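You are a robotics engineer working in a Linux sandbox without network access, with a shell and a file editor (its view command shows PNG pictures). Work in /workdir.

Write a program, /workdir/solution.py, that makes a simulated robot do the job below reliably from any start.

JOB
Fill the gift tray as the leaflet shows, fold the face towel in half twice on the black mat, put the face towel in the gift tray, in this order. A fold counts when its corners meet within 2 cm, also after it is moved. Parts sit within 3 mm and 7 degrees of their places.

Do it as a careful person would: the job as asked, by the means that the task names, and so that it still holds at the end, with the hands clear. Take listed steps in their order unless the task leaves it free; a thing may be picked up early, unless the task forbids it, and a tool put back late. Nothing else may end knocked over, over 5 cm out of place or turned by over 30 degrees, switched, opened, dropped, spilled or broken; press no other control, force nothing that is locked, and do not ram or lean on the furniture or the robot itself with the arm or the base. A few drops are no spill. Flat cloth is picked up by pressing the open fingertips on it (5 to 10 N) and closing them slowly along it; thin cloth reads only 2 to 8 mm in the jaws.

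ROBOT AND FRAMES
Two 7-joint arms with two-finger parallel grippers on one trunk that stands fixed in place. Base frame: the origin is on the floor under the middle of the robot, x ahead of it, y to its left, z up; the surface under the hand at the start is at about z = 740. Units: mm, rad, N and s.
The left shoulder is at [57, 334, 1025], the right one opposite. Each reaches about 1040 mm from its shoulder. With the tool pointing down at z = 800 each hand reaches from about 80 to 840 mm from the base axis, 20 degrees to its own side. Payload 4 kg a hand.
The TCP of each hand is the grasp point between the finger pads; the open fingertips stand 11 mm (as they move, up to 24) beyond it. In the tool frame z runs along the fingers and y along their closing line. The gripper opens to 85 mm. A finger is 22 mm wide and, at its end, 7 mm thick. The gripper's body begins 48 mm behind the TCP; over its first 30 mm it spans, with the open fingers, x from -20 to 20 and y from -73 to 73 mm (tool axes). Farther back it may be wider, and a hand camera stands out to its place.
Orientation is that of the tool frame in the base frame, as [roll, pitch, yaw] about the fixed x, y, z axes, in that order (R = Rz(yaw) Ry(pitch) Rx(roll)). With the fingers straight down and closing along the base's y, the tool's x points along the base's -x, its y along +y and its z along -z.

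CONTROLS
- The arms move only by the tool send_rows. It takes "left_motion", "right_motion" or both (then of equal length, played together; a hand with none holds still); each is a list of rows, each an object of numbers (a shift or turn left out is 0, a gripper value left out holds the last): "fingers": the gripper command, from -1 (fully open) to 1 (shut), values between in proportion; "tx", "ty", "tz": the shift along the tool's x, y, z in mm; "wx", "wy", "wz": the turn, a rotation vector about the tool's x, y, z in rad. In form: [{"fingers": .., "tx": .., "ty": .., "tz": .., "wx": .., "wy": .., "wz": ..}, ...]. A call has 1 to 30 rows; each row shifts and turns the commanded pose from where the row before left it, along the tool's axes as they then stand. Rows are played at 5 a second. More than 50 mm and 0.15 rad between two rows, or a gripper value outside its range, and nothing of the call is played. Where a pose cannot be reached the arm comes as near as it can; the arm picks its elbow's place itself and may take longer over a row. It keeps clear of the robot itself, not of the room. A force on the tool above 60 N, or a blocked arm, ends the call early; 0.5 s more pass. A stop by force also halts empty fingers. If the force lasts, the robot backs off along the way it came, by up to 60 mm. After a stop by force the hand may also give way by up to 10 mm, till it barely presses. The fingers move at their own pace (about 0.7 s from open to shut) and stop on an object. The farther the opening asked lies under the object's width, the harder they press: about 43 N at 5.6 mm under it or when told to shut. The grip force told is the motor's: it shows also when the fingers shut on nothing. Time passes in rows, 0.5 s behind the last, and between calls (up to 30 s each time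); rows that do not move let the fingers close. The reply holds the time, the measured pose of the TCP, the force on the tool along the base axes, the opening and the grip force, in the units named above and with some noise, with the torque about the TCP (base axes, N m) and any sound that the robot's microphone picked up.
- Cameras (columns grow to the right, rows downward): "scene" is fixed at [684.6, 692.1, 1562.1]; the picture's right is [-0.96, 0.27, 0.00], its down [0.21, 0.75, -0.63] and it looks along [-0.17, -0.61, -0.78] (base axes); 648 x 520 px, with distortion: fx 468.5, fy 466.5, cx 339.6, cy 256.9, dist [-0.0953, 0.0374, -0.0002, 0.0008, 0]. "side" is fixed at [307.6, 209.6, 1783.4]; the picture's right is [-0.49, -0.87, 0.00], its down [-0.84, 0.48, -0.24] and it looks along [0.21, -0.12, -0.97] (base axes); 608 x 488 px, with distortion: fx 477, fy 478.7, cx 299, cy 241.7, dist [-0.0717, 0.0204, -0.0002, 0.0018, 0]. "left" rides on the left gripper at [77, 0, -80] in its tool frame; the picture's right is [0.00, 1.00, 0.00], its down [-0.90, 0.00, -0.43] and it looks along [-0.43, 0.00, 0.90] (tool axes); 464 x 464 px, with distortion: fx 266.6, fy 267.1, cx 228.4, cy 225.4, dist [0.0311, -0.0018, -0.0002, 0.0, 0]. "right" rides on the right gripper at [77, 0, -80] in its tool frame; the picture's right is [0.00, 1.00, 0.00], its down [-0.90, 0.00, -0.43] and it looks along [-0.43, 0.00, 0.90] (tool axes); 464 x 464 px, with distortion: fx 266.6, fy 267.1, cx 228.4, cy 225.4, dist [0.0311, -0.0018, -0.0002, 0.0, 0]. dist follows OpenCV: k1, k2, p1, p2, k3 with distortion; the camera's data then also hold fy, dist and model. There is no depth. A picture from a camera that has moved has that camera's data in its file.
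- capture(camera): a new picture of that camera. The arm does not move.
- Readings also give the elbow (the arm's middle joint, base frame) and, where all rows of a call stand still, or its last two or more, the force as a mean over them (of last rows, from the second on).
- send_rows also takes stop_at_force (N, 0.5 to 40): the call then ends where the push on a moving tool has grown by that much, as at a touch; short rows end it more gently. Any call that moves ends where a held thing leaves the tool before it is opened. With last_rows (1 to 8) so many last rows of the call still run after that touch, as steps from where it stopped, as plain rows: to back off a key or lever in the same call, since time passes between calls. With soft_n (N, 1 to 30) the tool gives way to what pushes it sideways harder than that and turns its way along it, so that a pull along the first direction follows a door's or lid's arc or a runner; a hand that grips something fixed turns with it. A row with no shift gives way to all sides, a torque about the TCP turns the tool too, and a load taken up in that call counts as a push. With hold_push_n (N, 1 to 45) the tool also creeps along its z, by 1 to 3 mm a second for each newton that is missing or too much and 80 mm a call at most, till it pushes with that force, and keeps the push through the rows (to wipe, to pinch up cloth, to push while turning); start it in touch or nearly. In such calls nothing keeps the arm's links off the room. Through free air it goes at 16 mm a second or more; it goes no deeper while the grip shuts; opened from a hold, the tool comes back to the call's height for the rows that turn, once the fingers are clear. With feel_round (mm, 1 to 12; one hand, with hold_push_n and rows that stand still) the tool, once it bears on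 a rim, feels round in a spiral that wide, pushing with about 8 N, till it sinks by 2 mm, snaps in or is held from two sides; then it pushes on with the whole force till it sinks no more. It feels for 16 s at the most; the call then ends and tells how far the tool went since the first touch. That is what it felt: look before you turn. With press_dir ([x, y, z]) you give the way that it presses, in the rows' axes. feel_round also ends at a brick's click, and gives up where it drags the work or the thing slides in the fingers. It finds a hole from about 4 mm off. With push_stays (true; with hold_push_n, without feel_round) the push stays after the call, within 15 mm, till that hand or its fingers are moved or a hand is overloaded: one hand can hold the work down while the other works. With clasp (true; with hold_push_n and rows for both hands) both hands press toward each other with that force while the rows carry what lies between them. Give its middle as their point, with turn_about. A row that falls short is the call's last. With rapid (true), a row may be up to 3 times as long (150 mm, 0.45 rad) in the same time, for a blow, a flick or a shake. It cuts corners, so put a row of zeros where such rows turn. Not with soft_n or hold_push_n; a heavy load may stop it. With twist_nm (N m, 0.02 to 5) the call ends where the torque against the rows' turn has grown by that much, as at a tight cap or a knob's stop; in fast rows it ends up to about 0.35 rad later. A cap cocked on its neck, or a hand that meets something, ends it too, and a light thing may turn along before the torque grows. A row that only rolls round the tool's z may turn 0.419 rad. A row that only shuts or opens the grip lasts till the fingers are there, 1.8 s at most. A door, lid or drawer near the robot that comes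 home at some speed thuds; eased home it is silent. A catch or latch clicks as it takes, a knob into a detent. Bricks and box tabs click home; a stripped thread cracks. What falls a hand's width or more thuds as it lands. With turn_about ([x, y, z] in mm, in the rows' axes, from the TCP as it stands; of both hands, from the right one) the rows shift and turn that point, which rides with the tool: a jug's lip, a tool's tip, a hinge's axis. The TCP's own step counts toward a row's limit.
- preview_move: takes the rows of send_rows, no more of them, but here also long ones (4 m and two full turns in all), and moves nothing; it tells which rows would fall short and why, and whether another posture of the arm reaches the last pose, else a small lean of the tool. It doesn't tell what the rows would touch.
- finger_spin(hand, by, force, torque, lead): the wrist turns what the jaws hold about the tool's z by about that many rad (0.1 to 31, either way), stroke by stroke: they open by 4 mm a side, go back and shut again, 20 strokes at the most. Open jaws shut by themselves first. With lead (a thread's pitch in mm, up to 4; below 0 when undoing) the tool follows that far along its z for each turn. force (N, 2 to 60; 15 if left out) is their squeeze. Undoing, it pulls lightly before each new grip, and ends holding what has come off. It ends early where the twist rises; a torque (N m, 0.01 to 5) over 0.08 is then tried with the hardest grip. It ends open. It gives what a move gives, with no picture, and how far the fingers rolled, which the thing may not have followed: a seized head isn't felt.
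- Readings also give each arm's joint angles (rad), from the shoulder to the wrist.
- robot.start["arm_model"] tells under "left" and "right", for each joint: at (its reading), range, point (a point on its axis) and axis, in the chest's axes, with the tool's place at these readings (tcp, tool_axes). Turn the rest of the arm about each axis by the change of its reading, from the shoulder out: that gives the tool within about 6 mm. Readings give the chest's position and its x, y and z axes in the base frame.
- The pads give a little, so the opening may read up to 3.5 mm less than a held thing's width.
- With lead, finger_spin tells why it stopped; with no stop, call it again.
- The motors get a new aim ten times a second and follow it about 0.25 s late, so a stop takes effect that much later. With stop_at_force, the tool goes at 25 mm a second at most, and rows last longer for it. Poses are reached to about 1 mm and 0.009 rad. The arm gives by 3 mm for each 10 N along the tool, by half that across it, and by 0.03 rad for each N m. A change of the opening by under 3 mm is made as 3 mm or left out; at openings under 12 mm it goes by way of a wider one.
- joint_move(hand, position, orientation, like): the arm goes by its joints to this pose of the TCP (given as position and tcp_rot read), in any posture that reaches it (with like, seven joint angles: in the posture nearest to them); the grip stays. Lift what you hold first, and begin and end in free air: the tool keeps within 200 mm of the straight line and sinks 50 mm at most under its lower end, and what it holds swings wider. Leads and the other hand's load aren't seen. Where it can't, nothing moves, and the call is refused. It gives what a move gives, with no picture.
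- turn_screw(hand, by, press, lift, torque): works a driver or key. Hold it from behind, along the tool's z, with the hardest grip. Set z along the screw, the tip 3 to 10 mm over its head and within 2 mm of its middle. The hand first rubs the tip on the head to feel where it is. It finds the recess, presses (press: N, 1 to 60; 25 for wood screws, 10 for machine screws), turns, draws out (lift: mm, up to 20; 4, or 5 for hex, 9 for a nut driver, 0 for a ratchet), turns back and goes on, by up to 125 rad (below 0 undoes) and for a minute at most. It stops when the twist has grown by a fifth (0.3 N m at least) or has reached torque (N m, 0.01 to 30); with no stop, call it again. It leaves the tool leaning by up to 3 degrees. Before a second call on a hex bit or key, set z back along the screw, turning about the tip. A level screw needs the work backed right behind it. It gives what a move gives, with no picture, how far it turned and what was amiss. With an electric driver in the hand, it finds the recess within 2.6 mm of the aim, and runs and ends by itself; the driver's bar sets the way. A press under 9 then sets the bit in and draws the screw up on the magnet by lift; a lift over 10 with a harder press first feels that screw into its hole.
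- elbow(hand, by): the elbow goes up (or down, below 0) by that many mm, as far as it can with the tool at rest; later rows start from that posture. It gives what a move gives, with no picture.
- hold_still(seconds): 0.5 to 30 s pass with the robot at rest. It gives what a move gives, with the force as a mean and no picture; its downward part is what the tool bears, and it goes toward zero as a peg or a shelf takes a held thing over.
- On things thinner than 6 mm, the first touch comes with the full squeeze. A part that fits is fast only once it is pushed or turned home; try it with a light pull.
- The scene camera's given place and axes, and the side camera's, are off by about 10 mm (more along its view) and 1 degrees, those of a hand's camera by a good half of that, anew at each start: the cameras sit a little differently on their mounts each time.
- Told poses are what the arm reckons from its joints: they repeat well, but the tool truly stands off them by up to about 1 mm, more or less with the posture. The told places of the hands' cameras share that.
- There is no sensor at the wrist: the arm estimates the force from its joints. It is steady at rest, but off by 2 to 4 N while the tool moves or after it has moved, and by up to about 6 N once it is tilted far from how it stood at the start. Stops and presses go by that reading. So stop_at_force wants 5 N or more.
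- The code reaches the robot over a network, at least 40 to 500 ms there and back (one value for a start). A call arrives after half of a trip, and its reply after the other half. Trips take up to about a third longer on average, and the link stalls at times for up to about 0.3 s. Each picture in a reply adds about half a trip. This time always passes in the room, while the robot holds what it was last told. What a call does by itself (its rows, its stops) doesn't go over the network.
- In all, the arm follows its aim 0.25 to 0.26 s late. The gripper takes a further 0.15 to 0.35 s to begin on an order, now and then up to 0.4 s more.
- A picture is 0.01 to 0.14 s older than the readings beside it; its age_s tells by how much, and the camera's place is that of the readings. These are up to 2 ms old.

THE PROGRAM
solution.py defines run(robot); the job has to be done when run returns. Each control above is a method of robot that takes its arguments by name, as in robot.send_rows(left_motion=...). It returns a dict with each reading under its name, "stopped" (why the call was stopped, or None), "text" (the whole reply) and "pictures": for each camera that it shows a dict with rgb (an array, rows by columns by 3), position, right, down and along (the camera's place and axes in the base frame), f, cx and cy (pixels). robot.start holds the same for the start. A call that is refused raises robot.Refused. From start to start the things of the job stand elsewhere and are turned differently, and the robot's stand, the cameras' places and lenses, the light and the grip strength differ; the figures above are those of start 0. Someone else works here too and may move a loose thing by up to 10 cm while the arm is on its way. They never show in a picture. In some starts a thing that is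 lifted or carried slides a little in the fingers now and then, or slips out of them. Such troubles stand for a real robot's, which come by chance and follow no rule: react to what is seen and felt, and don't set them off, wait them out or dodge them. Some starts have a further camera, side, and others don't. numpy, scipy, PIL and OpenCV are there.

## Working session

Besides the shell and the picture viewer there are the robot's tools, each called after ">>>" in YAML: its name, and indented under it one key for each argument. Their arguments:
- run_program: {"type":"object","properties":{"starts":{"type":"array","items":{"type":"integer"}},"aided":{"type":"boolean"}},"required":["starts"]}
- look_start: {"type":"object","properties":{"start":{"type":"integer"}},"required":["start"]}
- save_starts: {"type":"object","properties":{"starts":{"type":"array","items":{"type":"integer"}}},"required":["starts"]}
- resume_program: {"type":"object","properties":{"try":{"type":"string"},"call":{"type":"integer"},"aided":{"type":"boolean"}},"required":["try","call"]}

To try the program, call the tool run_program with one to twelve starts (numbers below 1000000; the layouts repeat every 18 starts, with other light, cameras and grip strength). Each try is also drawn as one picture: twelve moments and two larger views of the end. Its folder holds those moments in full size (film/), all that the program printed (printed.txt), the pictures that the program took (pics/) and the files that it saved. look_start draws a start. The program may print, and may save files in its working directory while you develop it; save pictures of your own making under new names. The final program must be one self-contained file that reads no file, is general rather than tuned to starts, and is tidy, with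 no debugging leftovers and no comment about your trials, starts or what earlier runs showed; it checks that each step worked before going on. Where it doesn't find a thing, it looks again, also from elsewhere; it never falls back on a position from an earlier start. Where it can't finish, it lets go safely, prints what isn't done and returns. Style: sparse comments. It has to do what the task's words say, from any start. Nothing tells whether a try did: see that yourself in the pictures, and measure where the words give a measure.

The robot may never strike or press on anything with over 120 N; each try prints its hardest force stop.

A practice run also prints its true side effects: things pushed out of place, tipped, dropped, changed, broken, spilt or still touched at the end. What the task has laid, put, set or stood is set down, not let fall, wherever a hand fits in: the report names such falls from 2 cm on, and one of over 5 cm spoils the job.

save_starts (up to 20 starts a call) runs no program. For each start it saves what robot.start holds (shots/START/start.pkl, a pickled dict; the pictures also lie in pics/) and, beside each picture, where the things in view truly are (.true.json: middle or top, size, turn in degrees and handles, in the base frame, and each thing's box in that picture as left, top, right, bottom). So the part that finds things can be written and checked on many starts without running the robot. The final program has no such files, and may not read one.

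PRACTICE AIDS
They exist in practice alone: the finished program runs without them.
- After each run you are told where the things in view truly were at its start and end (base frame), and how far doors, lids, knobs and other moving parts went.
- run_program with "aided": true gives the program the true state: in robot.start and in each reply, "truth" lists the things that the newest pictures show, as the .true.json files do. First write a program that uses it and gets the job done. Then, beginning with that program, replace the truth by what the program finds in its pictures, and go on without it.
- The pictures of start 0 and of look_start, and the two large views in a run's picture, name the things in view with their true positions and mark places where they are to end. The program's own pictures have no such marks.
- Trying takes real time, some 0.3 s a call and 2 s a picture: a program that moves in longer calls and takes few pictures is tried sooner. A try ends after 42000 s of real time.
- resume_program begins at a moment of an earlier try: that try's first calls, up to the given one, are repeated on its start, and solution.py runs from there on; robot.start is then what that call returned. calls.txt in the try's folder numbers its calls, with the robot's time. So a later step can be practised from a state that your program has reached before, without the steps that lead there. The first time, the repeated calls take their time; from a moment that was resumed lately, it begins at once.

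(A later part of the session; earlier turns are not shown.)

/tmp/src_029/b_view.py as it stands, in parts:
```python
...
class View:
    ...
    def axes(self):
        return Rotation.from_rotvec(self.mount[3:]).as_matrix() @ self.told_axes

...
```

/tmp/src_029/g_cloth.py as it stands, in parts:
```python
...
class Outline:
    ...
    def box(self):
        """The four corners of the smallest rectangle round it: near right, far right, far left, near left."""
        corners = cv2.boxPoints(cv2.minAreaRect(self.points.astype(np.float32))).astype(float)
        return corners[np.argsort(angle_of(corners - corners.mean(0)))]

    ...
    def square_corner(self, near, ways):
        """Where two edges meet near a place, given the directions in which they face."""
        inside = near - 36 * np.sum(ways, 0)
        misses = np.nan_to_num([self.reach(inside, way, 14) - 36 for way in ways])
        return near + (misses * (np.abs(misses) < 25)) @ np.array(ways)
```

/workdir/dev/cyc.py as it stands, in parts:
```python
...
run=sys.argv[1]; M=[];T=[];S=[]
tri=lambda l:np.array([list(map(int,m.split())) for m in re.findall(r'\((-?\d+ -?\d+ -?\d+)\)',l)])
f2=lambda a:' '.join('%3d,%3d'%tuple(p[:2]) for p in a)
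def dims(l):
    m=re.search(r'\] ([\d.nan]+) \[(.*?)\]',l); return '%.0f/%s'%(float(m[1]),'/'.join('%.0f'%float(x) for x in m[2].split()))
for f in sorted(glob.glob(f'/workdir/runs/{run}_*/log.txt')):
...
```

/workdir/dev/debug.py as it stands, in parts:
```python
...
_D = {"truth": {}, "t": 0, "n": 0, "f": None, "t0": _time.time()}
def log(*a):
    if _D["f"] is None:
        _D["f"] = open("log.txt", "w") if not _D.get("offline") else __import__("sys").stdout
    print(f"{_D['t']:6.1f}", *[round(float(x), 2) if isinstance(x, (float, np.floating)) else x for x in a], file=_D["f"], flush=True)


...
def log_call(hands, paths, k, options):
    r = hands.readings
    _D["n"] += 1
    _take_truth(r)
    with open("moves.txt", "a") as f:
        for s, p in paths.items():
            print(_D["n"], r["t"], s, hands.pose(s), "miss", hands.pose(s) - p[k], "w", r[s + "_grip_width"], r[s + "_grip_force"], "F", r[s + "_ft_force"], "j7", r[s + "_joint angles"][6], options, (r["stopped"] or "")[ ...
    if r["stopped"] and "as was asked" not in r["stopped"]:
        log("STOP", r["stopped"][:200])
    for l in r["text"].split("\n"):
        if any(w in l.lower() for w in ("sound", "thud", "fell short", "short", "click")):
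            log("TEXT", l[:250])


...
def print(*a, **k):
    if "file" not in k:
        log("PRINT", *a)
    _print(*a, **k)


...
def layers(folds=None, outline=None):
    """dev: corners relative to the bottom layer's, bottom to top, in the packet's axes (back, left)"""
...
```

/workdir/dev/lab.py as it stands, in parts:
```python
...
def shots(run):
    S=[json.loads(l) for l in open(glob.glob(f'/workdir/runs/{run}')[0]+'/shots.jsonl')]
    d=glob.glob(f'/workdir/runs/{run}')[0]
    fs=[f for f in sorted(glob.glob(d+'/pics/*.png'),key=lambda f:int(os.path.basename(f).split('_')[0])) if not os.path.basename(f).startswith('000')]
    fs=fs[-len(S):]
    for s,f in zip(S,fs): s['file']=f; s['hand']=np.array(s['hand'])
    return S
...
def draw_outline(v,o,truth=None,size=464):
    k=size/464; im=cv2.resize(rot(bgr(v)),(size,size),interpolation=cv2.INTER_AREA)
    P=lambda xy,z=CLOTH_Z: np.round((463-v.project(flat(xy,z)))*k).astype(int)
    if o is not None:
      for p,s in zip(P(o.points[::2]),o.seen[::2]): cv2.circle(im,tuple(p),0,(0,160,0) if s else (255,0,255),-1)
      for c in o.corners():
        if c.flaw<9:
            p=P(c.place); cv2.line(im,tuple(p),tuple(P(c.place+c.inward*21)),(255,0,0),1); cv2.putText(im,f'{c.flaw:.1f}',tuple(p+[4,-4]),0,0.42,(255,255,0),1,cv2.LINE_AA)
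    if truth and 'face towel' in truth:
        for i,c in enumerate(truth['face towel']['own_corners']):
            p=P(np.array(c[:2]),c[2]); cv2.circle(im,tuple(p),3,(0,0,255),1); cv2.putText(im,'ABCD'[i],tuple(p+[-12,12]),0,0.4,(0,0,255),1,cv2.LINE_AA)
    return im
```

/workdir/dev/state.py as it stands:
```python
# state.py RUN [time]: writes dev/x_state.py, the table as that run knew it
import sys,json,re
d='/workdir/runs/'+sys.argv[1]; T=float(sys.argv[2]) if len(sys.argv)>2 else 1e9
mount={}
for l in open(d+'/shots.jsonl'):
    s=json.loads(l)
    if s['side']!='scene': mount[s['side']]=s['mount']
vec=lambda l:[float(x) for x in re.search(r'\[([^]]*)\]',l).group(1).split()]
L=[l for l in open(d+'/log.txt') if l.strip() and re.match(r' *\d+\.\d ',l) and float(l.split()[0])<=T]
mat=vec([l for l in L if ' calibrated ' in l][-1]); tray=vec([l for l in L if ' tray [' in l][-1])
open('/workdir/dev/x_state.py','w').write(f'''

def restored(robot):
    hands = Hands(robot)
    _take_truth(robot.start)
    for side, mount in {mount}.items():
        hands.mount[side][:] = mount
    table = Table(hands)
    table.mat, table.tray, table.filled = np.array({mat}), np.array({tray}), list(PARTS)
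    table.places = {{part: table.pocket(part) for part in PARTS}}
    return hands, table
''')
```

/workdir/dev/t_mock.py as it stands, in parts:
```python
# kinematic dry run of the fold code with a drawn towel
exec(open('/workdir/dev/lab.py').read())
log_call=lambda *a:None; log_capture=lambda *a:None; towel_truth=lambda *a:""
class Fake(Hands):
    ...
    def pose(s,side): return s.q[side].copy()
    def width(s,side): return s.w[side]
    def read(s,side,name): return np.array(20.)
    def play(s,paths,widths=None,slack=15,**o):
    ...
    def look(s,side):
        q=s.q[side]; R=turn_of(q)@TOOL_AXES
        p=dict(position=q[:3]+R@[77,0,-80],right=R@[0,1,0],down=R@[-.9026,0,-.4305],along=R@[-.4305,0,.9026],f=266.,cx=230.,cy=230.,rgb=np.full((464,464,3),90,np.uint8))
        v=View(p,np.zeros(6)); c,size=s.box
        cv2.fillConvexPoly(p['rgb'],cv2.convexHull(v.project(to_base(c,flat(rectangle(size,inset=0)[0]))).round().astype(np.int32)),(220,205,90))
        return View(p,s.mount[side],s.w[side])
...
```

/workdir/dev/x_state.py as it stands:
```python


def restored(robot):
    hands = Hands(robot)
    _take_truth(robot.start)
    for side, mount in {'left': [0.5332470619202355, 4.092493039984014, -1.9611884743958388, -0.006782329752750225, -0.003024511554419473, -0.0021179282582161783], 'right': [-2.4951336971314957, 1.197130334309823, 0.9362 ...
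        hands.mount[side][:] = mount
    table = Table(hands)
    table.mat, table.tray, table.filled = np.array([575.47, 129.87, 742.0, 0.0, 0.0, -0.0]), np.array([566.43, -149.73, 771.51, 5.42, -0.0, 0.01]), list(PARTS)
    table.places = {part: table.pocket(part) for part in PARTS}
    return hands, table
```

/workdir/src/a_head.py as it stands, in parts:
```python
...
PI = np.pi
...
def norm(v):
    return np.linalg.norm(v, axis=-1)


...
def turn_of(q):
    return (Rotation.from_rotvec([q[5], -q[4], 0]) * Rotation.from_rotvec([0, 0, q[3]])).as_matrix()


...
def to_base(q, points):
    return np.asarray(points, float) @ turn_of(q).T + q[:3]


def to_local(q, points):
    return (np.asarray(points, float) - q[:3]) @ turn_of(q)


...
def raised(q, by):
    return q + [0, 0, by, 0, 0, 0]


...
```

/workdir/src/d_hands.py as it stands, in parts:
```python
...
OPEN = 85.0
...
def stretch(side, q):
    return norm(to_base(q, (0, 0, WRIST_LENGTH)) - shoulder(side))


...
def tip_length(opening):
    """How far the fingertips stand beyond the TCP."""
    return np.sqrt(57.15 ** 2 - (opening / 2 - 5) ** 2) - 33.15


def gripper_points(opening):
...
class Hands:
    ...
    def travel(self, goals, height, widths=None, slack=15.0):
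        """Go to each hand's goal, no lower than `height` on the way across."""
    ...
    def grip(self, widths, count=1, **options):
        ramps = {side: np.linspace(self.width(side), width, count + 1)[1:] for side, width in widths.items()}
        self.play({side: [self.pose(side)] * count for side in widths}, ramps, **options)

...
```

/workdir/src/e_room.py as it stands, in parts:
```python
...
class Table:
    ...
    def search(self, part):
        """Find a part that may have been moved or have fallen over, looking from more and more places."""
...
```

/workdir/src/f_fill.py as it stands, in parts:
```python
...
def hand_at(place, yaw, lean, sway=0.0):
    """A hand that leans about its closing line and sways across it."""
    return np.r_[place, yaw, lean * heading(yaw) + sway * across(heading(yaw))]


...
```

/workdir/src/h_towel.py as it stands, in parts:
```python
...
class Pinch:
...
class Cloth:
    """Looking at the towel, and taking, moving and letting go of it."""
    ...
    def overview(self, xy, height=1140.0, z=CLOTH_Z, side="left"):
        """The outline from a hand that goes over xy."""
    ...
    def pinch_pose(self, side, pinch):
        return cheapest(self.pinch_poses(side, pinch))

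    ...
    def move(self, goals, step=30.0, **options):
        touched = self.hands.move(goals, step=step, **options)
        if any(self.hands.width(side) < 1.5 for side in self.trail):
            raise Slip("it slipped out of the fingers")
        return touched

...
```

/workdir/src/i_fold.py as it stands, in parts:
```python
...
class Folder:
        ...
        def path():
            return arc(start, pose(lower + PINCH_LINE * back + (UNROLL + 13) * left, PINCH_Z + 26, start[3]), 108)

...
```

```bash
cd /workdir && python - <<'EOF'
import re,glob
exec(open('/workdir/dev/lab.py').read())
for f in sorted(glob.glob('runs/030_*/log.txt')):
    S=None
    for l in open(f):
        if ' STRIP ' in l: row=f.split('start')[-1][:2]; laid=False
        for key in ('pinched','hanging','laid'):
            if '   '+key in l:
                S=S or [json.loads(x) for x in open(f.replace('log.txt','shots.jsonl'))]
                t=float(l.split()[0]); s=min(S,key=lambda s:abs(s['t']-t)); C=np.array(s['truth']['face towel']['own_corners'])
                mv=[x for x in open(f.replace('log.txt','moves.txt')) if x.split()[2]=='right' and float(x.split()[1])<=t+0.01][-1]
                q=np.array(re.search(r'\[(.*?)\]',mv)[1].split(),float)
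                c0=np.array(re.search(r'\[([-\d ]+)\] \(',l)[1].split(),float); rel=np.array([list(map(int,m.split())) for m in re.findall(r'\((-?\d+ -?\d+ -?\d+)\)',l)])
                L=to_local(q,np.vstack([c0,c0+rel]))
                if key=='pinched': sx=np.sign(L[:,0].mean()); row+=f' {t:5.0f}'
                if key!='laid': row+=' | '+' '.join('%3d,%3d,%3d;'%(p[0]*sx,p[1]*sx,p[2]+24) for p in L)
                else: laid=True
        if ' PACKET ' in l and laid: print(row,'=>',l[l.index('('):].strip())
EOF
```

```text
19  1400 |  24, 18,  1;  25, 18,  6;  26, 12, 22;  33,-13, 35; |  22, 19,  3;  31, 14,  5;  25, 13, 21;  30, -7, 38; => (3 -6 6) (10 -15 8) (3 2 19) MAX 18
19  1847 |  34, 15,  0;  25, 12, 14;  25, 11, 22;  26, -6, 45; |  35, 18,  1;  25, 12, 16;  26, 12, 25;  26, -5, 45; => (7 -18 9) (9 -20 18) (11 -18 34) MAX 22
19  2239 |  22, 17,  1;  24, 17,  6;  24,  6, 34;  31,-13, 30; |  24, 17,  1;  26, 18,  6;  26,  8, 34;  29,-12, 32; => (1 -1 5) (7 -11 9) (6 8 30) MAX 19
21   637 |  32, 10, -5;  28, 15, -1;  31, 20,  5;  24, 13,  7; |  45,185,-228; -64,187,-233;  41, 77,-155;  32, 10, 11; => (109 -16 -6) (5 120 -2) (27 -14 -4) MAX 172
21   971 |  23, 14, -2;  23, 11, 13;  28, 12, 18;  29,-13, 30; |  23, 18, -5;  25, 13,  7;  28,  7, 19;  27, -9, 30; => (-2 7 7) (1 0 8) (-2 14 28) MAX 14
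21  1756 |  28, 12, -1;  24,  7,  7;  30, 15, 15;  31, -8, 40; |  28, 13, -4;  23,  5,  5;  32, 12, 13;  23,-12, 39; => (9 -7 4) (1 -8 10) (5 -2 21) MAX 11
23   545 |  22, 15, -1;  20, 17,  4;  24,  8, 38;  32, -8, 33; |   8, 31, -2;  27, 13,  5;  22,  4, 36;  25, -7, 34; => (2 -9 5) (1 -8 16) (3 3 28) MAX 12
23   932 |  24, 12,  2;  23,  8,  5;  26, 11, 20;  32,-12, 30; |  28, 18, -2;  28,  9,  5;  32,  6, 22;  26,-10, 31; => (3 -24 0) (0 -24 7) (-4 -8 19) MAX 24
23  1345 |  27, 12,  7;  29, 12, 22;  25, 10, 31;  29,-14, 31; |  36, 11,  0;  34,  2, 22;  30, -2, 28;  25,-11, 29; => (1 -14 6) (10 -16 9) (11 -2 20) MAX 19
23  1887 |  25, 10,  8;  20,  5, 13;  11,  2, 28;  27, -6, 34; |  29, 11,  0;  21, 13,  5;  20,  5, 25;  24, -2, 34; => (10 -8 2) (9 -18 9) (6 -10 18) MAX 21
24   684 |  22, 13,  5;  20, 18, 12;  28,  2, 40;  29, -6, 33; |  27, 19,  6;  34, 13, 10;  25,  1, 37;  22, -4, 33; => (16 -12 6) (26 -14 9) (28 -1 21) MAX 29
24  1601 |  25, 16,  0;  30, 13,  5;  24, 14, 24;  27,-15, 31; |  36, 12,  6;  27, 14, 12;  28,  7, 24;  25,-11, 31; => (5 -11 2) (18 -16 8) (15 1 23) MAX 24
24  1962 |  21, 17, -1;  23,  8,  8;  29, 10, 20;  30, -6, 43; |  24, 13,  0;  27, 10,  7;  26, 10, 24;  26, -8, 41; => (0 -10 4) (-6 -5 12) (-7 -2 24) MAX 10
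25  1042 |  28, 17,  0;  24,  6,  6;  27, 13, 17;  32, -5, 44; |  28, 18,  1;  23,  4,  6;  27, 13, 17;  33, -7, 43; => (9 -9 3) (2 -9 9) (-2 -6 24) MAX 13
25  1487 |  26,  0, 10;  25,  5, 13;  24, 11, 21;  23, -7, 38; |  26,  2, 10;  24, 10, 10;  27,  9, 19;  26, -4, 37; => (0 -6 6) (0 -20 12) (-5 -12 22) MAX 20
26   700 |  29,  5,  9;  27, 15,  9;  21,  8, 28;  29, -8, 34; |  33,  1,  7;  29, 12,  7;  21,  8, 33;  24, -5, 35; => (3 -12 0) (10 -15 8) (8 -2 20) MAX 18
26  1336 |  23, 18,  1;  27, 19,  6;  25, 13, 16;  33,-13, 30; |  21, 16,  3;  30, 15,  5;  26, 12, 19;  29,-11, 31; => (3 -12 1) (11 -12 7) (6 7 24) MAX 19
26  1760 |  31,  6,  6;  28, 11,  7;  30,  9, 16;  30, -6, 42; |  31, 13,  4;  28, 11,  9;  29,  9, 16;  25, -7, 43; => (7 -10 -2) (8 -10 5) (11 -10 18) MAX 15
29   623 |  21,  7,  6;  21, 10,  9;  26,  3, 39;  29, -8, 35; |  21,  5,  4;  21,  7,  6;  25,  1, 38;  27, -8, 36; => (7 -9 6) (1 -6 13) (4 1 22) MAX 11
29  1054 |  27,  5,  8;  22,  7,  8;  26, 14, 20;  32, -8, 37; |  27,  4,  8;  22,  6,  7;  26, 13, 19;  32, -7, 37; => (8 -13 3) (4 -16 8) (2 -12 21) MAX 16
30   593 |  35, 11, -6;  24, 16, -4;  33, 18,  4;  27, 10, 12; | -51,170,-228; -31,191,-231;  13, 71,-162;  31, -6, 24; => (-13 -25 -5) (-115 40 10) (-64 -59 -5) MAX 122
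30  1015 |  23, 21,  0;  24, 11,  4;  29, 15, 14;  35, -3, 35; |  21, 26, -5;  26, 13,  2;  32, 11, 20;  25,-12, 36; => (9 -5 7) (4 -6 12) (4 9 29) MAX 15
33   558 |  28,  9,  1;  24, 15,  7;  23, 11, 24;  28, -9, 34; |  30, 10, -1;  33, 11,  7;  25, 12, 26;  21,  0, 36; => (-1 -25 1) (4 -24 12) (13 -12 27) MAX 25
33  1035 |  29, 16,  0;  16,  4,  7;  32,  6, 15;  26, -7, 46; |  34, 16,  1;  18,  4,  7;  31, 10, 23;  18,  0, 48; => (16 -12 10) (2 -16 21) (13 -19 34) MAX 23
33  1400 |  27, 10,  3;  24, 13,  8;  21,  1, 36;  29,-13, 32; |  34,  8,  2;  26, 15,  7;  16,  1, 36;  24, -5, 33; => (3 -20 0) (8 -21 10) (4 -4 24) MAX 23
35   569 |  20, 19,  0;  21, 18,  7;  24, 14, 27;  28,-10, 36; |  17, 21, -1;  20, 17,  6;  22, 15, 23;  25,-13, 35; => (6 -10 2) (5 -9 9) (7 -1 24) MAX 12
35  1039 |  20,  7, -2;  22,  7,  6;  27, 11, 20;  31,-14, 29; |  20,  6, -1;  22,  6,  6;  27, 12, 17;  32,-12, 30; => (-2 -3 5) (-8 -3 11) (-15 15 23) MAX 22
35  1615 |  30, 14,  0;  28, 10, 11;  32,  9, 20;  29, -9, 44; |  27, 16,  0;  27, 10, 11;  31,  8, 21;  27, -8, 45; => (4 -10 3) (-1 -7 12) (0 -5 23) MAX 11
```

```bash
cd /workdir && for s in 21 30 23 33; do grep -E "pinch right|PACKET|laid" runs/030_start$s/log.txt | grep -B1 -A1 laid | cut -c1-130; done; grep -n "" runs/030_start23/calls.txt | awk '/ 5[23][0-9]\./' | cut -c1-100
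```

```text
 637.3    pinch right [456.  104.7 797. ] [-0.01  0.28] 775.3 w 4.4 11.1 gap -0.53
 657.4    laid [ 0.4   0.24  6.08  0.   -0.01 -0.05] 3.7 [620  -5 764] (-109 28 -13) (-18 -120 -9) (-19 -4 10) MAX 174
 676.1 PACKET [180.2  193.08] 187.12 [174.21 136.75] 0.77 [621  -2 757] (109 -16 -6) (5 120 -2) (27 -14 -4) MAX 172
--
 971.3    pinch right [432.6 122.4 769.7] [0.   0.28] 774.3 w 12.9 37.3 gap 8.61
 991.2    laid [ 0.74  1.44 11.07 -0.   -0.01 -0.05] 10.8 [596   4 761] (0 -4 13) (2 -10 25) (-4 -26 36) MAX 26
1009.6 PACKET [131.11 191.11] 178.85 [129.4  127.53] 0.91 [602  29 751] (-2 7 7) (1 0 8) (-2 14 28) MAX 14
--
1756.2    pinch right [428.  116.1 769.7] [-0.    0.28] 773.1 w 14.7 25.7 gap 8.67
1776.3    laid [ 1.65  1.29 14.36 -0.    0.   -0.04] 9.9 [598   2 763] (-6 -7 13) (4 -2 19) (-9 -21 47) MAX 23
1794.8 PACKET [138.21 181.01] 174.94 [136.42 126.5 ] 0.93 [608  31 752] (9 -7 4) (1 -8 10) (5 -2 21) MAX 11
 593.2    pinch right [340.2 -57.  797.7] [0.01 0.28] 776.0 w 6.8 10.3 gap 7.63
 611.7    laid [ 0.39  0.55  0.58 -0.    0.   -0.05] 2.9 [ 359 -184  756] (19 21 -4) (97 -76 10) (88 -5 25) MAX 124
 627.5 PACKET [162.45 212.95] 208.95 [137.11 120.31] 0.69 [ 358 -181  756] (-13 -25 -5) (-115 40 10) (-64 -59 -5) MAX 122
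--
1015.1    pinch right [344.6 -52.3 770. ] [0.   0.28] 774.1 w 14.8 18.3 gap 7.66
1033.1    laid [ 0.95  2.49 10.98 -0.    0.01 -0.04] 9.7 [ 431 -148  763] (7 -10 6) (13 -13 24) (3 -40 42) MAX 40
1048.9 PACKET [133.16 181.27] 178.8 [130.33 131.05] 0.97 [ 439 -124  751] (9 -5 7) (4 -6 12) (4 9 29) MAX 15
 545.2    pinch right [489.9 -21.3 770. ] [0.   0.28] 773.8 w 13.9 38.0 gap 24.56
 565.4    laid [ 2.07  0.21 10.76 -0.   -0.04 -0.01] 8.9 [ 698 -208  763] (-12 -17 7) (-22 -15 38) (-32 -20 37) MAX 38
 583.6 PACKET [183.84 132.56] 179.57 [131.53 127.64] 0.96 [ 710 -219  749] (2 -9 5) (1 -8 16) (3 3 28) MAX 12
--
 932.5    pinch right [484.9 -15.6 770. ] [0.   0.28] 775.3 w 11.6 34.6 gap 32.42
 952.6    laid [ 0.5   1.01 11.56  0.   -0.05 -0.01] 8.2 [ 690 -221  763] (-5 -4 10) (-8 -10 26) (-26 -6 35) MAX 27
 971.0 PACKET [189.66 132.8 ] 188.37 [131.36 124.88] 0.95 [ 696 -220  749] (3 -24 0) (0 -24 7) (-4 -8 19) MAX 24
--
1344.9    pinch right [479.3 -23.3 769.9] [-0.01  0.28] 773.4 w 12.5 30.3 gap 26.25
1365.2    laid [-0.18  0.8  10.26 -0.   -0.05 -0.01] 8.2 [ 692 -230  766] (-12 -3 22) (-18 1 29) (-28 3 29) MAX 28
1383.8 PACKET [189.18 133.45] 181.42 [127.12 130.85] 0.94 [ 702 -233  749] (1 -14 6) (10 -16 9) (11 -2 20) MAX 19
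--
1886.7    pinch right [487.  -27.  769.9] [0.   0.28] 776.4 w 10.6 34.8 gap 23.27
1906.7    laid [-0.27 -0.58 13.06 -0.   -0.05 -0.01] 7.6 [ 703 -221  755] (-17 2 19) (-23 2 38) (-29 -4 47) MAX 29
1924.9 PACKET [190.41 135.95] 187.95 [133.91 127.32] 0.92 [ 704 -222  749] (10 -8 2) (9 -18 9) (6 -10 18) MAX 21
 557.6    pinch right [ 402.6 -116.5  769.4] [-0.02  0.28] 774.6 w 11.9 23.2 gap 22.07
 577.8    laid [ 1.48  0.38  9.36 -0.   -0.03 -0.04] 8.6 [ 563 -302  765] (4 1 7) (-2 3 26) (-12 -2 36) MAX 16
 596.0 PACKET [131.8  185.87] 182.34 [129.69 129.23] 0.96 [ 571 -294  765] (-1 -25 1) (4 -24 12) (13 -12 27) MAX 25
--
1034.6    pinch right [ 386.1 -114.4  769.3] [-0.    0.28] 772.9 w 11.9 23.1 gap 37.47
1055.2    laid [ 0.76  1.41  5.45 -0.01 -0.03 -0.04] 10.1 [ 571 -294  761] (-19 -2 8) (-5 -6 23) (-21 -4 48) MAX 21
1073.4 PACKET [139.1  184.67] 180.81 [134.16 135.99] 0.95 [ 578 -287  750] (16 -12 10) (2 -16 21) (13 -19 34) MAX 23
--
1400.3    pinch right [ 372.4 -108.8  769.3] [0.01 0.28] 774.0 w 13.0 31.9 gap 49.44
1420.4    laid [ 0.33  0.81  7.84 -0.   -0.03 -0.04] 8.6 [ 571 -299  765] (-4 8 5) (-20 7 35) (-19 -3 32) MAX 21
1438.4 PACKET [133.59 191.74] 186.03 [131.87 125.6 ] 0.94 [ 580 -285  751] (3 -20 0) (8 -21 10) (4 -4 24) MAX 23
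279:279 521.5 s send_rows
280:280 522.6 s send_rows
281:281 528.4 s send_rows
282:282 530.0 s send_rows
283:283 530.1 s capture
284:284 532.5 s send_rows
285:285 534.8 s send_rows
286:286 534.8 s capture
287:287 537.1 s send_rows
```

```bash
cd /workdir && awk '$2>586 && $2<594' runs/030_start30/moves.txt | cut -c1-200;  awk '$2>630 && $2<638' runs/030_start21/moves.txt | cut -c1-200; python dev/state.py 030_start23 523 && cat > dev/x_c3.py <<'EOF'

import os as _os
RUN = int(_os.path.basename(_os.getcwd()).split("_")[0]) if "start" in _os.getcwd() else 0


def seen(cloth, tag, watcher="left"):
    cloth.hands.look(watcher)
    q = cloth.hands.pose("right")
    log(tag, q[:3], q[4:], cloth.hands.width("right"), cloth.hands.read("right", "ft_force"), layers())


def order_now():
    c = np.array(_D["truth"]["face towel"]["own_corners"])
    i = int(c[:, 2].argmin())
    _D["order"] = [i, i ^ 1, i ^ 2, i ^ 3]


def v0(cloth, corner, back, left):
    hands = cloth.hands
    pinch = Pinch(corner + 36 * back + 22 * left, -back, 60.0, 4, 0.28 * left)
    q = cloth.pinch_pose("right", pinch)[1]
    hands.travel({"right": raised(q, 48)}, 880, {"right": 60.0})
    hands.move({"right": raised(q, -14)}, step=4, stop_at_force=5)
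    seen(cloth, "touch")
    for w, n in ((42, 5), (28, 4), (0, 7)):
        hands.grip({"right": w}, n, hold_push_n=7)
        seen(cloth, "closing")
    cloth.trail["right"] = 0
    start = hands.pose("right")
    cloth.move({"right": raised(start, 20)}, 10)
    seen(cloth, "lifted")
    over = lambda x, z, tilt=0.28: pose(start[:2] + x * left, start[2] + z, start[3], tilt * left)
    cloth.move({"right": [over(95 * (1 - np.cos(a)), 136 * np.sin(a)) for a in (0.4, 0.8, 1.2)] + [over(110, 260)]}, 20)
    way = ((110, 260, 0.2), (134, 158, 0.2), (95, 124, 0.2), (52, 82, 0.2), (14, 40, 0.05), (0, 18, 0.05))
    cloth.move({"right": [over(*stop) for stop in way]}, 14)
    seen(cloth, "over")
    cloth.move({"right": over(0, -12, 0.05)}, 4, stop_at_force=5)
    hands.play({"right": [hands.pose("right")] * 7}, hold_push_n=7)
    seen(cloth, "laid")
    del cloth.trail["right"]
    for end in (28, 44, 62):
        q, widths = hands.pose("right"), np.linspace(hands.width("right"), end, 6)
        sense = np.sign(turn_of(q)[:2, 1] @ left)
        tips = to_base(q, np.stack([0 * widths, sense * widths / 2, -tip_length(widths)], -1))
        hands.play({"right": [q + np.r_[tips[0] - tip, 0, 0, 0] for tip in tips[1:]]}, {"right": widths[1:]}, hold_push_n=6)
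        seen(cloth, "opening")
    hands.move({"right": raised(hands.pose("right"), 32)}, step=8)
    seen(cloth, "released")


def run(robot):
    hands, table = restored(robot)
    cloth = Cloth(table)
    place = hands.pose("left")[:2] + (12, 80)
    for test in TESTS[RUN % len(TESTS)]:
        packet = cloth.overview(place + (40, 0), 1010, 758, "right")
        if "order" not in _D:
            order_now()
        place = packet.centre
        (back, left), size = packet.axes()
        corner = packet.square_corner(packet.box()[0], (-left, -back))
        log("TEST", test[0].__name__, test[1:], corner, size, layers())
        hands.travel({"right": pose(corner + (60, -80), 950, -1.5)}, 950, slack=80)
        hands.travel({"left": hand_at(np.r_[corner + (-105, 45), 822], -0.15, 1.0)}, 900, {"left": OPEN}, 80)
        test[0](cloth, corner, back, left, *test[1:])
        hands.travel({"right": pose(corner + (60, -80), 950, -1.5)}, 950, slack=80)


TESTS = [[(v0,), (v0,)]]
EOF
python - <<'EOF'
exec(open('/workdir/dev/lab.py').read())
q=hand_at(np.r_[-105,45,822],-0.15,1.0); P=to_base(q,gripper_points(85)); print(P[:,2].min(),P[:,0].max(), to_base(q,(-77,0,80)))
for z,l in ((850,0.95),(840,0.7),(835,0.6)):
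    q=hand_at(np.r_[-70,40,z],-0.15,l); P=to_base(q,gripper_points(85)); print(P[:,2].min(),P[:,0].max(), to_base(q,(-77,0,80)), stretch('left',q+[455,-40,0,0,0,0]))
    R=to_base(pose((36,16),770,-PI/2,(0,0.28)),gripper_points(60)); R=np.vstack([R+(0,y,z) for z,y in ((0,0),(50,10),(100,30),(130,60))]); print(norm(P[:,None]-R).min())
EOF
```

```text
282 593.2 right [340.9  -49.6  776.    -0.02   0.     0.28] miss [  0.7    7.4  -21.7   -0.    -0.01   0.  ] w 6.8 10.3 F [-2.8, -1.3, 6.7] j7 2.632 {'hold_push_n': 7} 
293 637.3 right [457.2  112.8  775.3    0.04  -0.01   0.29] miss [  1.2    8.1  -21.7   -0.     0.     0.01] w 4.4 11.1 F [2.1, 1.9, 7.8] j7 2.117 {'hold_push_n': 7} 
769.1904352595625 -83.42577207345485 [-212.7    61.28  800.43]
802.3960687099678 -48.2524400659924 [-178.63   56.42  833.9 ] 302.15551180297547
29.146507200963992
819.9390781387312 -47.92931739923854 [-179.19   56.5   851.58] 330.3693600735697
32.454993362754486
820.5551873501437 -48.05630888457147 [-177.5    56.25  857.55] 346.1141021655276
32.53284496064114
```

```bash
cd /workdir && ls && ls src dev runs | head -150 && wc -l src/*.py
```

```text
dev
pics
runs
shots
solution.py
src
start0
view
dev:
base.py
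cyc.py
debug.py
ed.py
exp.py
folds.py
lab.py
mk.sh
sheet.py
state.py
summ.py
t_at.py
t_col.py
t_cr.py
t_crop.py
t_e.py
t_find.py
t_grip.py
t_h.py
t_hang.py
t_lay.py
t_mat.py
t_mock.py
t_ov.py
t_raw.py
t_s.py
t_see.py
t_side.py
t_spot.py
t_tail.py
t_tray.py
t_tw.py
vis.py
x_c2.py
x_c3.py
x_carry.py
x_cycle.py
x_drop.py
x_fill.py
x_pinch.py
x_state.py
x_t1.py
x_t2.py
x_t3.py
x_t4.py
x_t5.py

runs:
002_start4
003_start4
004_start4
004_start9
005_start1
005_start4
005_start8
005_start9
006_start0
006_start11
006_start13
006_start16
006_start2
006_start7
007_start0
007_start11
007_start2
007_start7
008_start1
008_start12
008_start3
008_start4
008_start8
008_start9
009_start3
009_start4
009_start8
009_start9
010_start0
010_start2
010_start3
010_start8
011_start2
012_start2
013_start2
014_start2
015_start2
016_start2
017_start2
018_start2
019_start2
020_start2
021_start3
021_start5
021_start6
021_start7
024_start10
024_start11
024_start12
024_start13
024_start15
024_start16
024_start2
024_start3
024_start5
024_start6
024_start7
024_start8
025_start13
026_start13
027_start13
028_start13
029_start0
029_start1
029_start10
029_start13
029_start14
029_start15
029_start17
029_start2
029_start4
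029_start5
029_start7
029_start9
030_start19
030_start21
030_start23
030_start24
030_start25
030_start26
030_start27
030_start29
030_start30
030_start33
030_start34
030_start35

src:
a_head.py
b_view.py
c_things.py
d_hands.py
e_room.py
f_fill.py
g_cloth.py
h_towel.py
i_fold.py
z_run.py
  147 src/a_head.py
  206 src/b_view.py
  240 src/c_things.py
  152 src/d_hands.py
  272 src/e_room.py
  321 src/f_fill.py
  109 src/g_cloth.py
  327 src/h_towel.py
  180 src/i_fold.py
   16 src/z_run.py
 1970 total
```

```bash
cd /workdir && cat src/h_towel.py
```

```text
# ---------------------------------------------------------------- holding cloth

PINCH_Z = 768.5     # of the TCP, with the fingertips on one layer
HANG_Z = 1190.0
DEPTH = 14.0        # of a pinch from the edge that the jaws close across
INSET = 20.0        # of a pinch from the corner


@dataclass(frozen=True)
class Pinch:
    place: np.ndarray
    ridge: np.ndarray       # the jaws close across this direction
    opening: float = 36.0
    layers: int = 1
    tilt: tuple = (0.0, 0.0)


def corner_pinches(corner):
    """The ways to take a corner: across either of its edges, or across its tip if that is folded."""
    if corner.angle < 1.15:
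        return [Pinch(corner.place + 30 * corner.inward, corner.inward, 44.0)]
    ridges = {sense: heading(angle_of(corner.inward) + sense * min(corner.angle, 2.0) / 2) for sense in (1, -1)}
    return [Pinch(corner.place + INSET * ridge - sense * DEPTH * across(ridge), ridge) for sense, ridge in ridges.items()]


class Cloth:
    """Looking at the towel, and taking, moving and letting go of it."""

    def __init__(self, table):
        self.table, self.hands = table, table.hands
        self.trail = {}     # for each hand that holds cloth, the angle from its yaw to where the cloth runs

    def outline(self, side, z=CLOTH_Z):
        hidden = [part.hull(q) for part, q in self.table.places.items()]
        hidden += [to_base(self.hands.pose(other), gripper_points(10)[:-24]) for other in self.trail if other != side]
        return Outline(self.hands.look(side).without(hidden), self.hands.pose(side)[:2], z)

    def look_past(self, side):
        """A view without the cloth that this hand holds."""
        view = self.hands.look(side)
        towel = cv2.erode((towel_image(view) > 0.3).astype(np.uint8), np.ones((5, 5)))
        view.clear[cv2.dilate(towel, np.ones((13, 13))) > 0] = 0
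        return view

    def overview(self, xy, height=1140.0, z=CLOTH_Z, side="left"):
        """The outline from a hand that goes over xy."""
        goal = self.table.outlook(side, xy, height)
        if not self.trail:
            self.table.make_room(side, goal, xy - (0, 100 * SIGN[side]))
        self.hands.travel({side: goal}, OVER_Z, {side: OPEN}, 80)
        outline = self.outline(side, z)
        log("overview", outline.area, outline.box().round().astype(int).tolist(), outline.corners()[:5], towel_truth())  #D
        return outline

    def find(self, xy):
        """The whole outline of the towel, which was last near xy."""
        mat = self.table.mat[:2]
        for place in (xy, mat - (0, 250), mat + (0, 250), mat + (130, 0), mat - (130, 0)):
            try:
                outline = self.overview(place - (35, 0), side=self.nearer_hand(place))
                if outline.seen.all():
                    return outline
                return self.overview(outline.centre - (35, 0), 1180, side=self.nearer_hand(outline.centre))
            except Unseen:
                continue
        raise Unseen("it is not to be seen")

    def nearer_hand(self, xy):
        return "left" if xy[1] > self.table.mat[1] - 90 else "right"

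    def pinch_poses(self, side, pinch):
        """(cost, pose) for each way to make a pinch; the camera is best over the ridge."""
        for yaw in wrist_yaws(side, pinch.place, angle_of(pinch.ridge), PI):
            q = leaned(side, pose(pinch.place, PINCH_Z + self.table.floor_at(pinch.place) - MAT_Z, yaw, pinch.tilt))
            q[:2] -= 22 * q[4:]
            gap = self.table.gap(to_base(q, gripper_points(pinch.opening))).min()
            uneven = abs((q[4:] - pinch.tilt) @ across(pinch.ridge))
            lean = norm(q[4:] - pinch.tilt)
            yield max(8 - gap, 0) + 3 * (heading(yaw) @ pinch.ridge > 0) + 30 * uneven + 40 * lean ** 2, q

    def pinch_pose(self, side, pinch):
        return cheapest(self.pinch_poses(side, pinch))

    def pinch(self, side, pinch, q=None):
        hands, q = self.hands, self.pinch_pose(side, pinch)[1] if q is None else q
        hands.travel({side: raised(q, 16 + 8 * pinch.layers)}, 880, {side: pinch.opening})
        self.trail[side] = wrap(angle_of(pinch.ridge) - q[3])
        if not hands.move({side: raised(q, -14)}, step=4, stop_at_force=5):
            raise Trouble("the fingers found no towel")
        touch = hands.pose(side)  #D
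        hands.grip({side: 0}, int(pinch.opening / 3.6), hold_push_n=7)
        log("   pinch", side, touch[:3], touch[4:], hands.pose(side)[2], "w", hands.width(side), hands.read(side, "grip_force"), "gap", self.table.gap(to_base(q, gripper_points(pinch.opening))).min())  #D
        if hands.width(side) < 1.5:
            raise Trouble("the fingers did not get hold of the towel")

    def corner_pinch(self, side, corner, along):
        """(cost, pinch) for a corner; `along` is the edge to be held, or None."""
        options = []
        for pinch in corner_pinches(corner):
            off = 0 if along is None else np.arccos(np.clip(pinch.ridge @ along, -1, 1))
            if along is not None and off < 0.25 and corner.angle > 1.15:
                pinch = replace(pinch, ridge=along)
            liked = pinch.ridge @ (0, -SIGN[side])
            options.append((self.pinch_pose(side, pinch)[0] + 40 * off - liked, pinch))
        return cheapest(options)

    def take_corner(self, side, corner, along=None):
        """Look at a corner from close by, and pinch it."""
        q = self.pinch_pose(side, self.corner_pinch(side, corner, along)[1])[1]
        self.hands.travel({side: at_height(q, 880)}, 880, {side: OPEN})
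        close = self.outline(side).corner_near(corner.place, 35)
        log("corner", side, corner, close, corner_truth(close or corner))  #D
        if close is None:
            raise Trouble("the towel's corner is not where it was")
        self.pinch(side, self.corner_pinch(side, close, along)[1])
        self.trail[side] = wrap(angle_of(close.inward if along is None else along) - self.hands.pose(side)[3])

    def holding(self, side, xy, z, inward):
        """The pose that holds the cloth at xy with the cloth leaving the fingers in that direction."""
        near = self.hands.pose(side)[3] if len(self.trail) > 1 else azimuth(side, xy) + SIGN[side] * np.mean(WRIST_TURN)
        q = pose(xy, z, nearest_yaw(side, xy, near + wrap(angle_of(np.asarray(inward, float)) - self.trail[side] - near)))
        while q[2] < OVER_Z and self.table.gap(to_base(leaned(side, q), gripper_points(45))).min() < 5:
            q = raised(q, 5)
        return q

    def both(self, centre, span, z):
        """Poses for both hands side by side, with the cloth running from one to the other."""
        return {side: self.holding(side, np.add(centre, (0, SIGN[side] * span / 2)), z, (0, -SIGN[side]))
                for side in SIDES}

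    def span(self):
        return norm(self.hands.pose("left")[:3] - self.hands.pose("right")[:3])

    def move(self, goals, step=30.0, **options):
        touched = self.hands.move(goals, step=step, **options)
        if any(self.hands.width(side) < 1.5 for side in self.trail):
            raise Slip("it slipped out of the fingers")
        return touched

    def sweep(self, stops, step=25.0):
        self.move({side: [stop[side] for stop in stops] for side in stops[0]}, step)

    def release(self, *sides, towards=(0.0, 0.0)):
        """Open the fingers. With `towards` the hands move that way, so that no finger pushes the cloth back."""
        hands = self.hands
        for side in sides:
            self.trail.pop(side, None)
        shares = np.arange(1, 10) / 9
        hands.play({side: [shifted(hands.pose(side), 24 * share * np.asarray(towards)) for share in shares] for side in sides},
                   {side: hands.width(side) + 40 * shares for side in sides})
        hands.move({side: shifted(raised(hands.pose(side), 36), 20 * np.asarray(towards)) for side in sides}, step=10)
        hands.move({side: raised(hands.pose(side), 80) for side in sides})

    def release_stack(self, side, inward):
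        """Let go of several layers: the inner finger pins them down while the outer one moves away."""
        hands = self.hands
        hands.play({side: [hands.pose(side)] * 7}, hold_push_n=7)
        log("   pressed", hands.pose(side), hands.width(side), hands.read(side, "ft_force"))  #D
        del self.trail[side]
        q, widths = hands.pose(side), np.linspace(hands.width(side), 62, 15)
        sense = np.sign(turn_of(q)[:2, 1] @ inward)
        tips = to_base(q, np.stack([0 * widths, sense * widths / 2, -tip_length(widths)], -1))
        hands.play({side: [q + np.r_[tips[0] - tip, 0, 0, 0] for tip in tips[1:]]}, {side: widths[1:]}, hold_push_n=6)
        hands.move({side: raised(hands.pose(side), 32)}, step=8)
        hands.move({side: raised(hands.pose(side), 80)})

    def let_go(self):
        """After a step has failed: lay down on the mat what the hands still hold, and lift them."""
        hands, centre = self.hands, self.table.mat[:2] + (0, 90)
        for side in [side for side in self.trail if hands.width(side) < 1.5]:
            self.release(side)
        if any(hands.pose(side)[2] > 880 for side in self.trail):
            stops = [(centre + (90, 0), max(hands.pose(side)[2] for side in self.trail)), (centre - (140, 0), PINCH_Z + 28)]
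            if len(self.trail) > 1:
                self.sweep([self.both(xy, self.span(), z) for xy, z in stops])
            else:
                side, = self.trail
                self.table.make_room(side, centre)
                self.sweep([{side: self.holding(side, xy, z, (1, 0))} for xy, z in stops])
        if self.trail:
            self.release(*self.trail)


# ---------------------------------------------------------------- spreading the towel out

class Spreader:
    def __init__(self, cloth):
        self.cloth, self.table, self.hands = cloth, cloth.table, cloth.hands
        self.tried = []

    def right_edge(self):
        """The least y at which the towel and the hands keep clear of the tray."""
        table = self.table
        tray = to_base(table.tray, flat(rectangle(TRAY_SIZE, inset=0)[0]))[:, 1].max()
        parts = max([part.hull(table.pocket(part))[:, 1].max() for part in table.filled], default=-np.inf)
        return max(table.mat[1] - TOWEL_LONG / 2, tray + 24, parts + 44)

    def middle(self):
        return np.array([self.table.mat[0], self.right_edge() + TOWEL_LONG / 2])

    def is_spread(self, outline):
        corners = [outline.corner_near(xy, 22) for xy in outline.box()]
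        if any(corner is None for corner in corners):
            return False
        places = np.array([corner.place for corner in corners])
        misses = norm(places - np.roll(places, -1, 0)) - [TOWEL_SHORT, TOWEL_LONG] * 2
        log("   flat?", corners, misses, outline.area / (TOWEL_LONG * TOWEL_SHORT), places.mean(0) - self.middle())  #D
        return (np.abs(misses).max() < 14 and max(corner.flaw for corner in corners) < 9
                and outline.area > 0.96 * TOWEL_LONG * TOWEL_SHORT and abs(outline.axes()[0][0, 1]) < 0.2
                and norm(places.mean(0) - self.middle()) < 55)

    def spread(self):
        """Bring the towel to lie flat on the mat, a long side towards the robot, and return its outline."""
        for _ in range(8):
            outline = self.cloth.find(self.middle())
            if self.is_spread(outline):
                return outline
            if box_gap(self.table.mat, MAT_SIZE, outline.centre) > 30 or outline.centre[1] < self.right_edge():
                self.fetch(outline)
            elif corners := self.long_side(outline) or self.long_side(self.lay_diagonal(outline)):
                self.lay_flat(corners)
            self.cloth.let_go()
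        raise Trouble("it does not come to lie flat")

    def fetch(self, outline):
        """Take the towel anywhere and lift it over the mat."""
        cloth = self.cloth
        places = [xy for xy in Grid(outline.centre - 120, outline.centre + 120, 30).xy.reshape(-1, 2)
                  if cv2.pointPolygonTest(outline.points.astype(np.float32), xy.tolist(), True) > 20]
        pinches = [Pinch(xy, heading(angle), 56.0, 8) for xy in places + [outline.centre] for angle in (0, 0.8, 1.6, 2.4)]
        side, pinch = min(product(SIDES, pinches), key=lambda option: cloth.pinch_pose(*option)[0]
                          + sum(10 for place in self.tried[-3:] if norm(option[1].place - place) < 20))
        self.tried.append(pinch.place)
        self.table.make_room(side, pinch.place, self.middle())
        cloth.pinch(side, pinch)
        cloth.move({side: at_height(self.hands.pose(side), 1130)}, slack=80)

    def loose_corner(self, outline):
        """The corner that looks most like one of the towel's own, and has not just been tried."""
        def cost(corner):
            again = sum(norm(corner.place - place) < 20 for place in self.tried[-3:])
            return (corner.flaw - norm(corner.place - outline.centre) / 12 + 6 * again
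                    + self.cloth.corner_pinch("left", corner, None)[0] / 2)

        corner = min(outline.corners(), key=cost, default=None)
        if corner is None:
            raise Trouble("it shows no corner")
        self.tried.append(corner.place)
        return corner

    def trail_out(self):
        """Hang the towel from the left hand and draw it along the table.

        Returns the corner at its tail, and whether it is long enough to be held by the opposite one.
        """
        cloth, table, way = self.cloth, self.table, unit((-0.35, 1))
        start = np.array([table.mat[0] + 25, max(self.right_edge() + 10, table.mat[1] - 60)])
        table.make_room("left", start)
        cloth.move({"left": [raised(self.hands.pose("left"), 60), cloth.holding("left", start, HANG_Z, -way)]})
        cloth.move({"left": cloth.holding("left", start + 400 * way, 965, -way)}, 22)
        self.hands.travel({"right": table.outlook("right", start + 70 * way, 960)}, 960, {"right": OPEN}, 80)
        outline = cloth.outline("right")
        tip = outline.points[np.argmin(outline.points @ way)]
        log("tail", tip, (tip - start) @ way, outline.corner_near(tip, 25), towel_truth())  #D
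        return outline.corner_near(tip, 25) or Corner(tip, way, 9.0), (tip - start) @ way < 128

    def lay_diagonal(self, outline):
        """Get hold of two opposite corners and lay the towel down between them; the right hand keeps its hold."""
        cloth, table, hands = self.cloth, self.table, self.hands
        corner = self.loose_corner(outline)
        for _ in range(3):
            table.make_room("left", corner.place)
            cloth.take_corner("left", corner)
            corner, opposite = self.trail_out()
            if opposite:
                break
            cloth.move({"left": at_height(hands.pose("left") - [0, 40, 0, 0, 0, 0], PINCH_Z + 45)}, 22)
            cloth.release("left")
        else:
            raise Trouble("its corners do not come apart")
        cloth.take_corner("right", corner)
        span = np.hypot(TOWEL_LONG, TOWEL_SHORT) - 2 * np.hypot(INSET, DEPTH)
        y = min(self.right_edge() + 34 + span, table.mat[1] + 305) - span / 2
        front, middle, back = (np.array([table.mat[0] + x, y]) for x in (-175, -35, 115))
        cloth.move({"right": raised(hands.pose("right"), 40)})
        cloth.sweep([cloth.both(middle, span - 70, 1010)])
        cloth.move(cloth.both(middle, span, 1010), 4, stop_at_force=6)
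        span = cloth.span()
        log("diagonal", span, *[hands.read(side, "ft_force") for side in SIDES], towel_truth(hands))  #D
        cloth.sweep([cloth.both(front, span, 1000), cloth.both(back, span, PINCH_Z + 8)])
        cloth.release("left")
        return cloth.overview(back + (-140, 60), 1060)

    def long_side(self, outline):
        """For each hand a corner of a long side that nothing covers, or None."""
        corners = [corner for corner in outline.corners() if corner.flaw < 14]
        for side, trail in self.cloth.trail.items():
            q = self.hands.pose(side)
            corners.append(Corner(q[:2] - INSET * heading(q[3] + trail), heading(q[3] + trail), 0.0, held_by=side))
        options = []
        for left, right in permutations(corners, 2):
            way = left.place - right.place
            off = abs(norm(way) - TOWEL_LONG + 20 * bool(right.held_by))
            if way[1] > 150 and off < (45 if right.held_by else 28):
                share = outline.edge_share(left.place, right.place)
                log("   side", left, right, off, share)  #D
                if share > 0.7:
                    options.append(((left.flaw + right.flaw) / 60 + off / 150 - share, {"left": left, "right": right}))
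        return cheapest(options)[1]

    def lay_flat(self, corners):
        """Take a long side by its corners and draw the towel out on the mat towards the robot."""
        cloth, hands, middle = self.cloth, self.hands, self.middle()
        if "right" in cloth.trail and not corners["right"].held_by:
            cloth.release("right")
        for side in SIDES:
            if side not in cloth.trail:
                cloth.take_corner(side, corners[side], unit(corners[OTHER[side]].place - corners[side].place))
        cloth.move({side: raised(hands.pose(side), 50) for side in SIDES})
        cloth.sweep([cloth.both(middle + (100, 0), 280, 1050)])
        cloth.move(cloth.both(middle + (100, 0), TOWEL_LONG - 2 * INSET + 2, 1050), 4, stop_at_force=6)
        span = cloth.span()
        log("edge", span, *[hands.read(side, "ft_force") for side in SIDES], towel_truth(hands))  #D
        cloth.sweep([cloth.both(middle + (x, 0), span, z) for x, z in ((165, 1010), (-85, 800), (-115, PINCH_Z + 5))])
        cloth.release(*SIDES)
```

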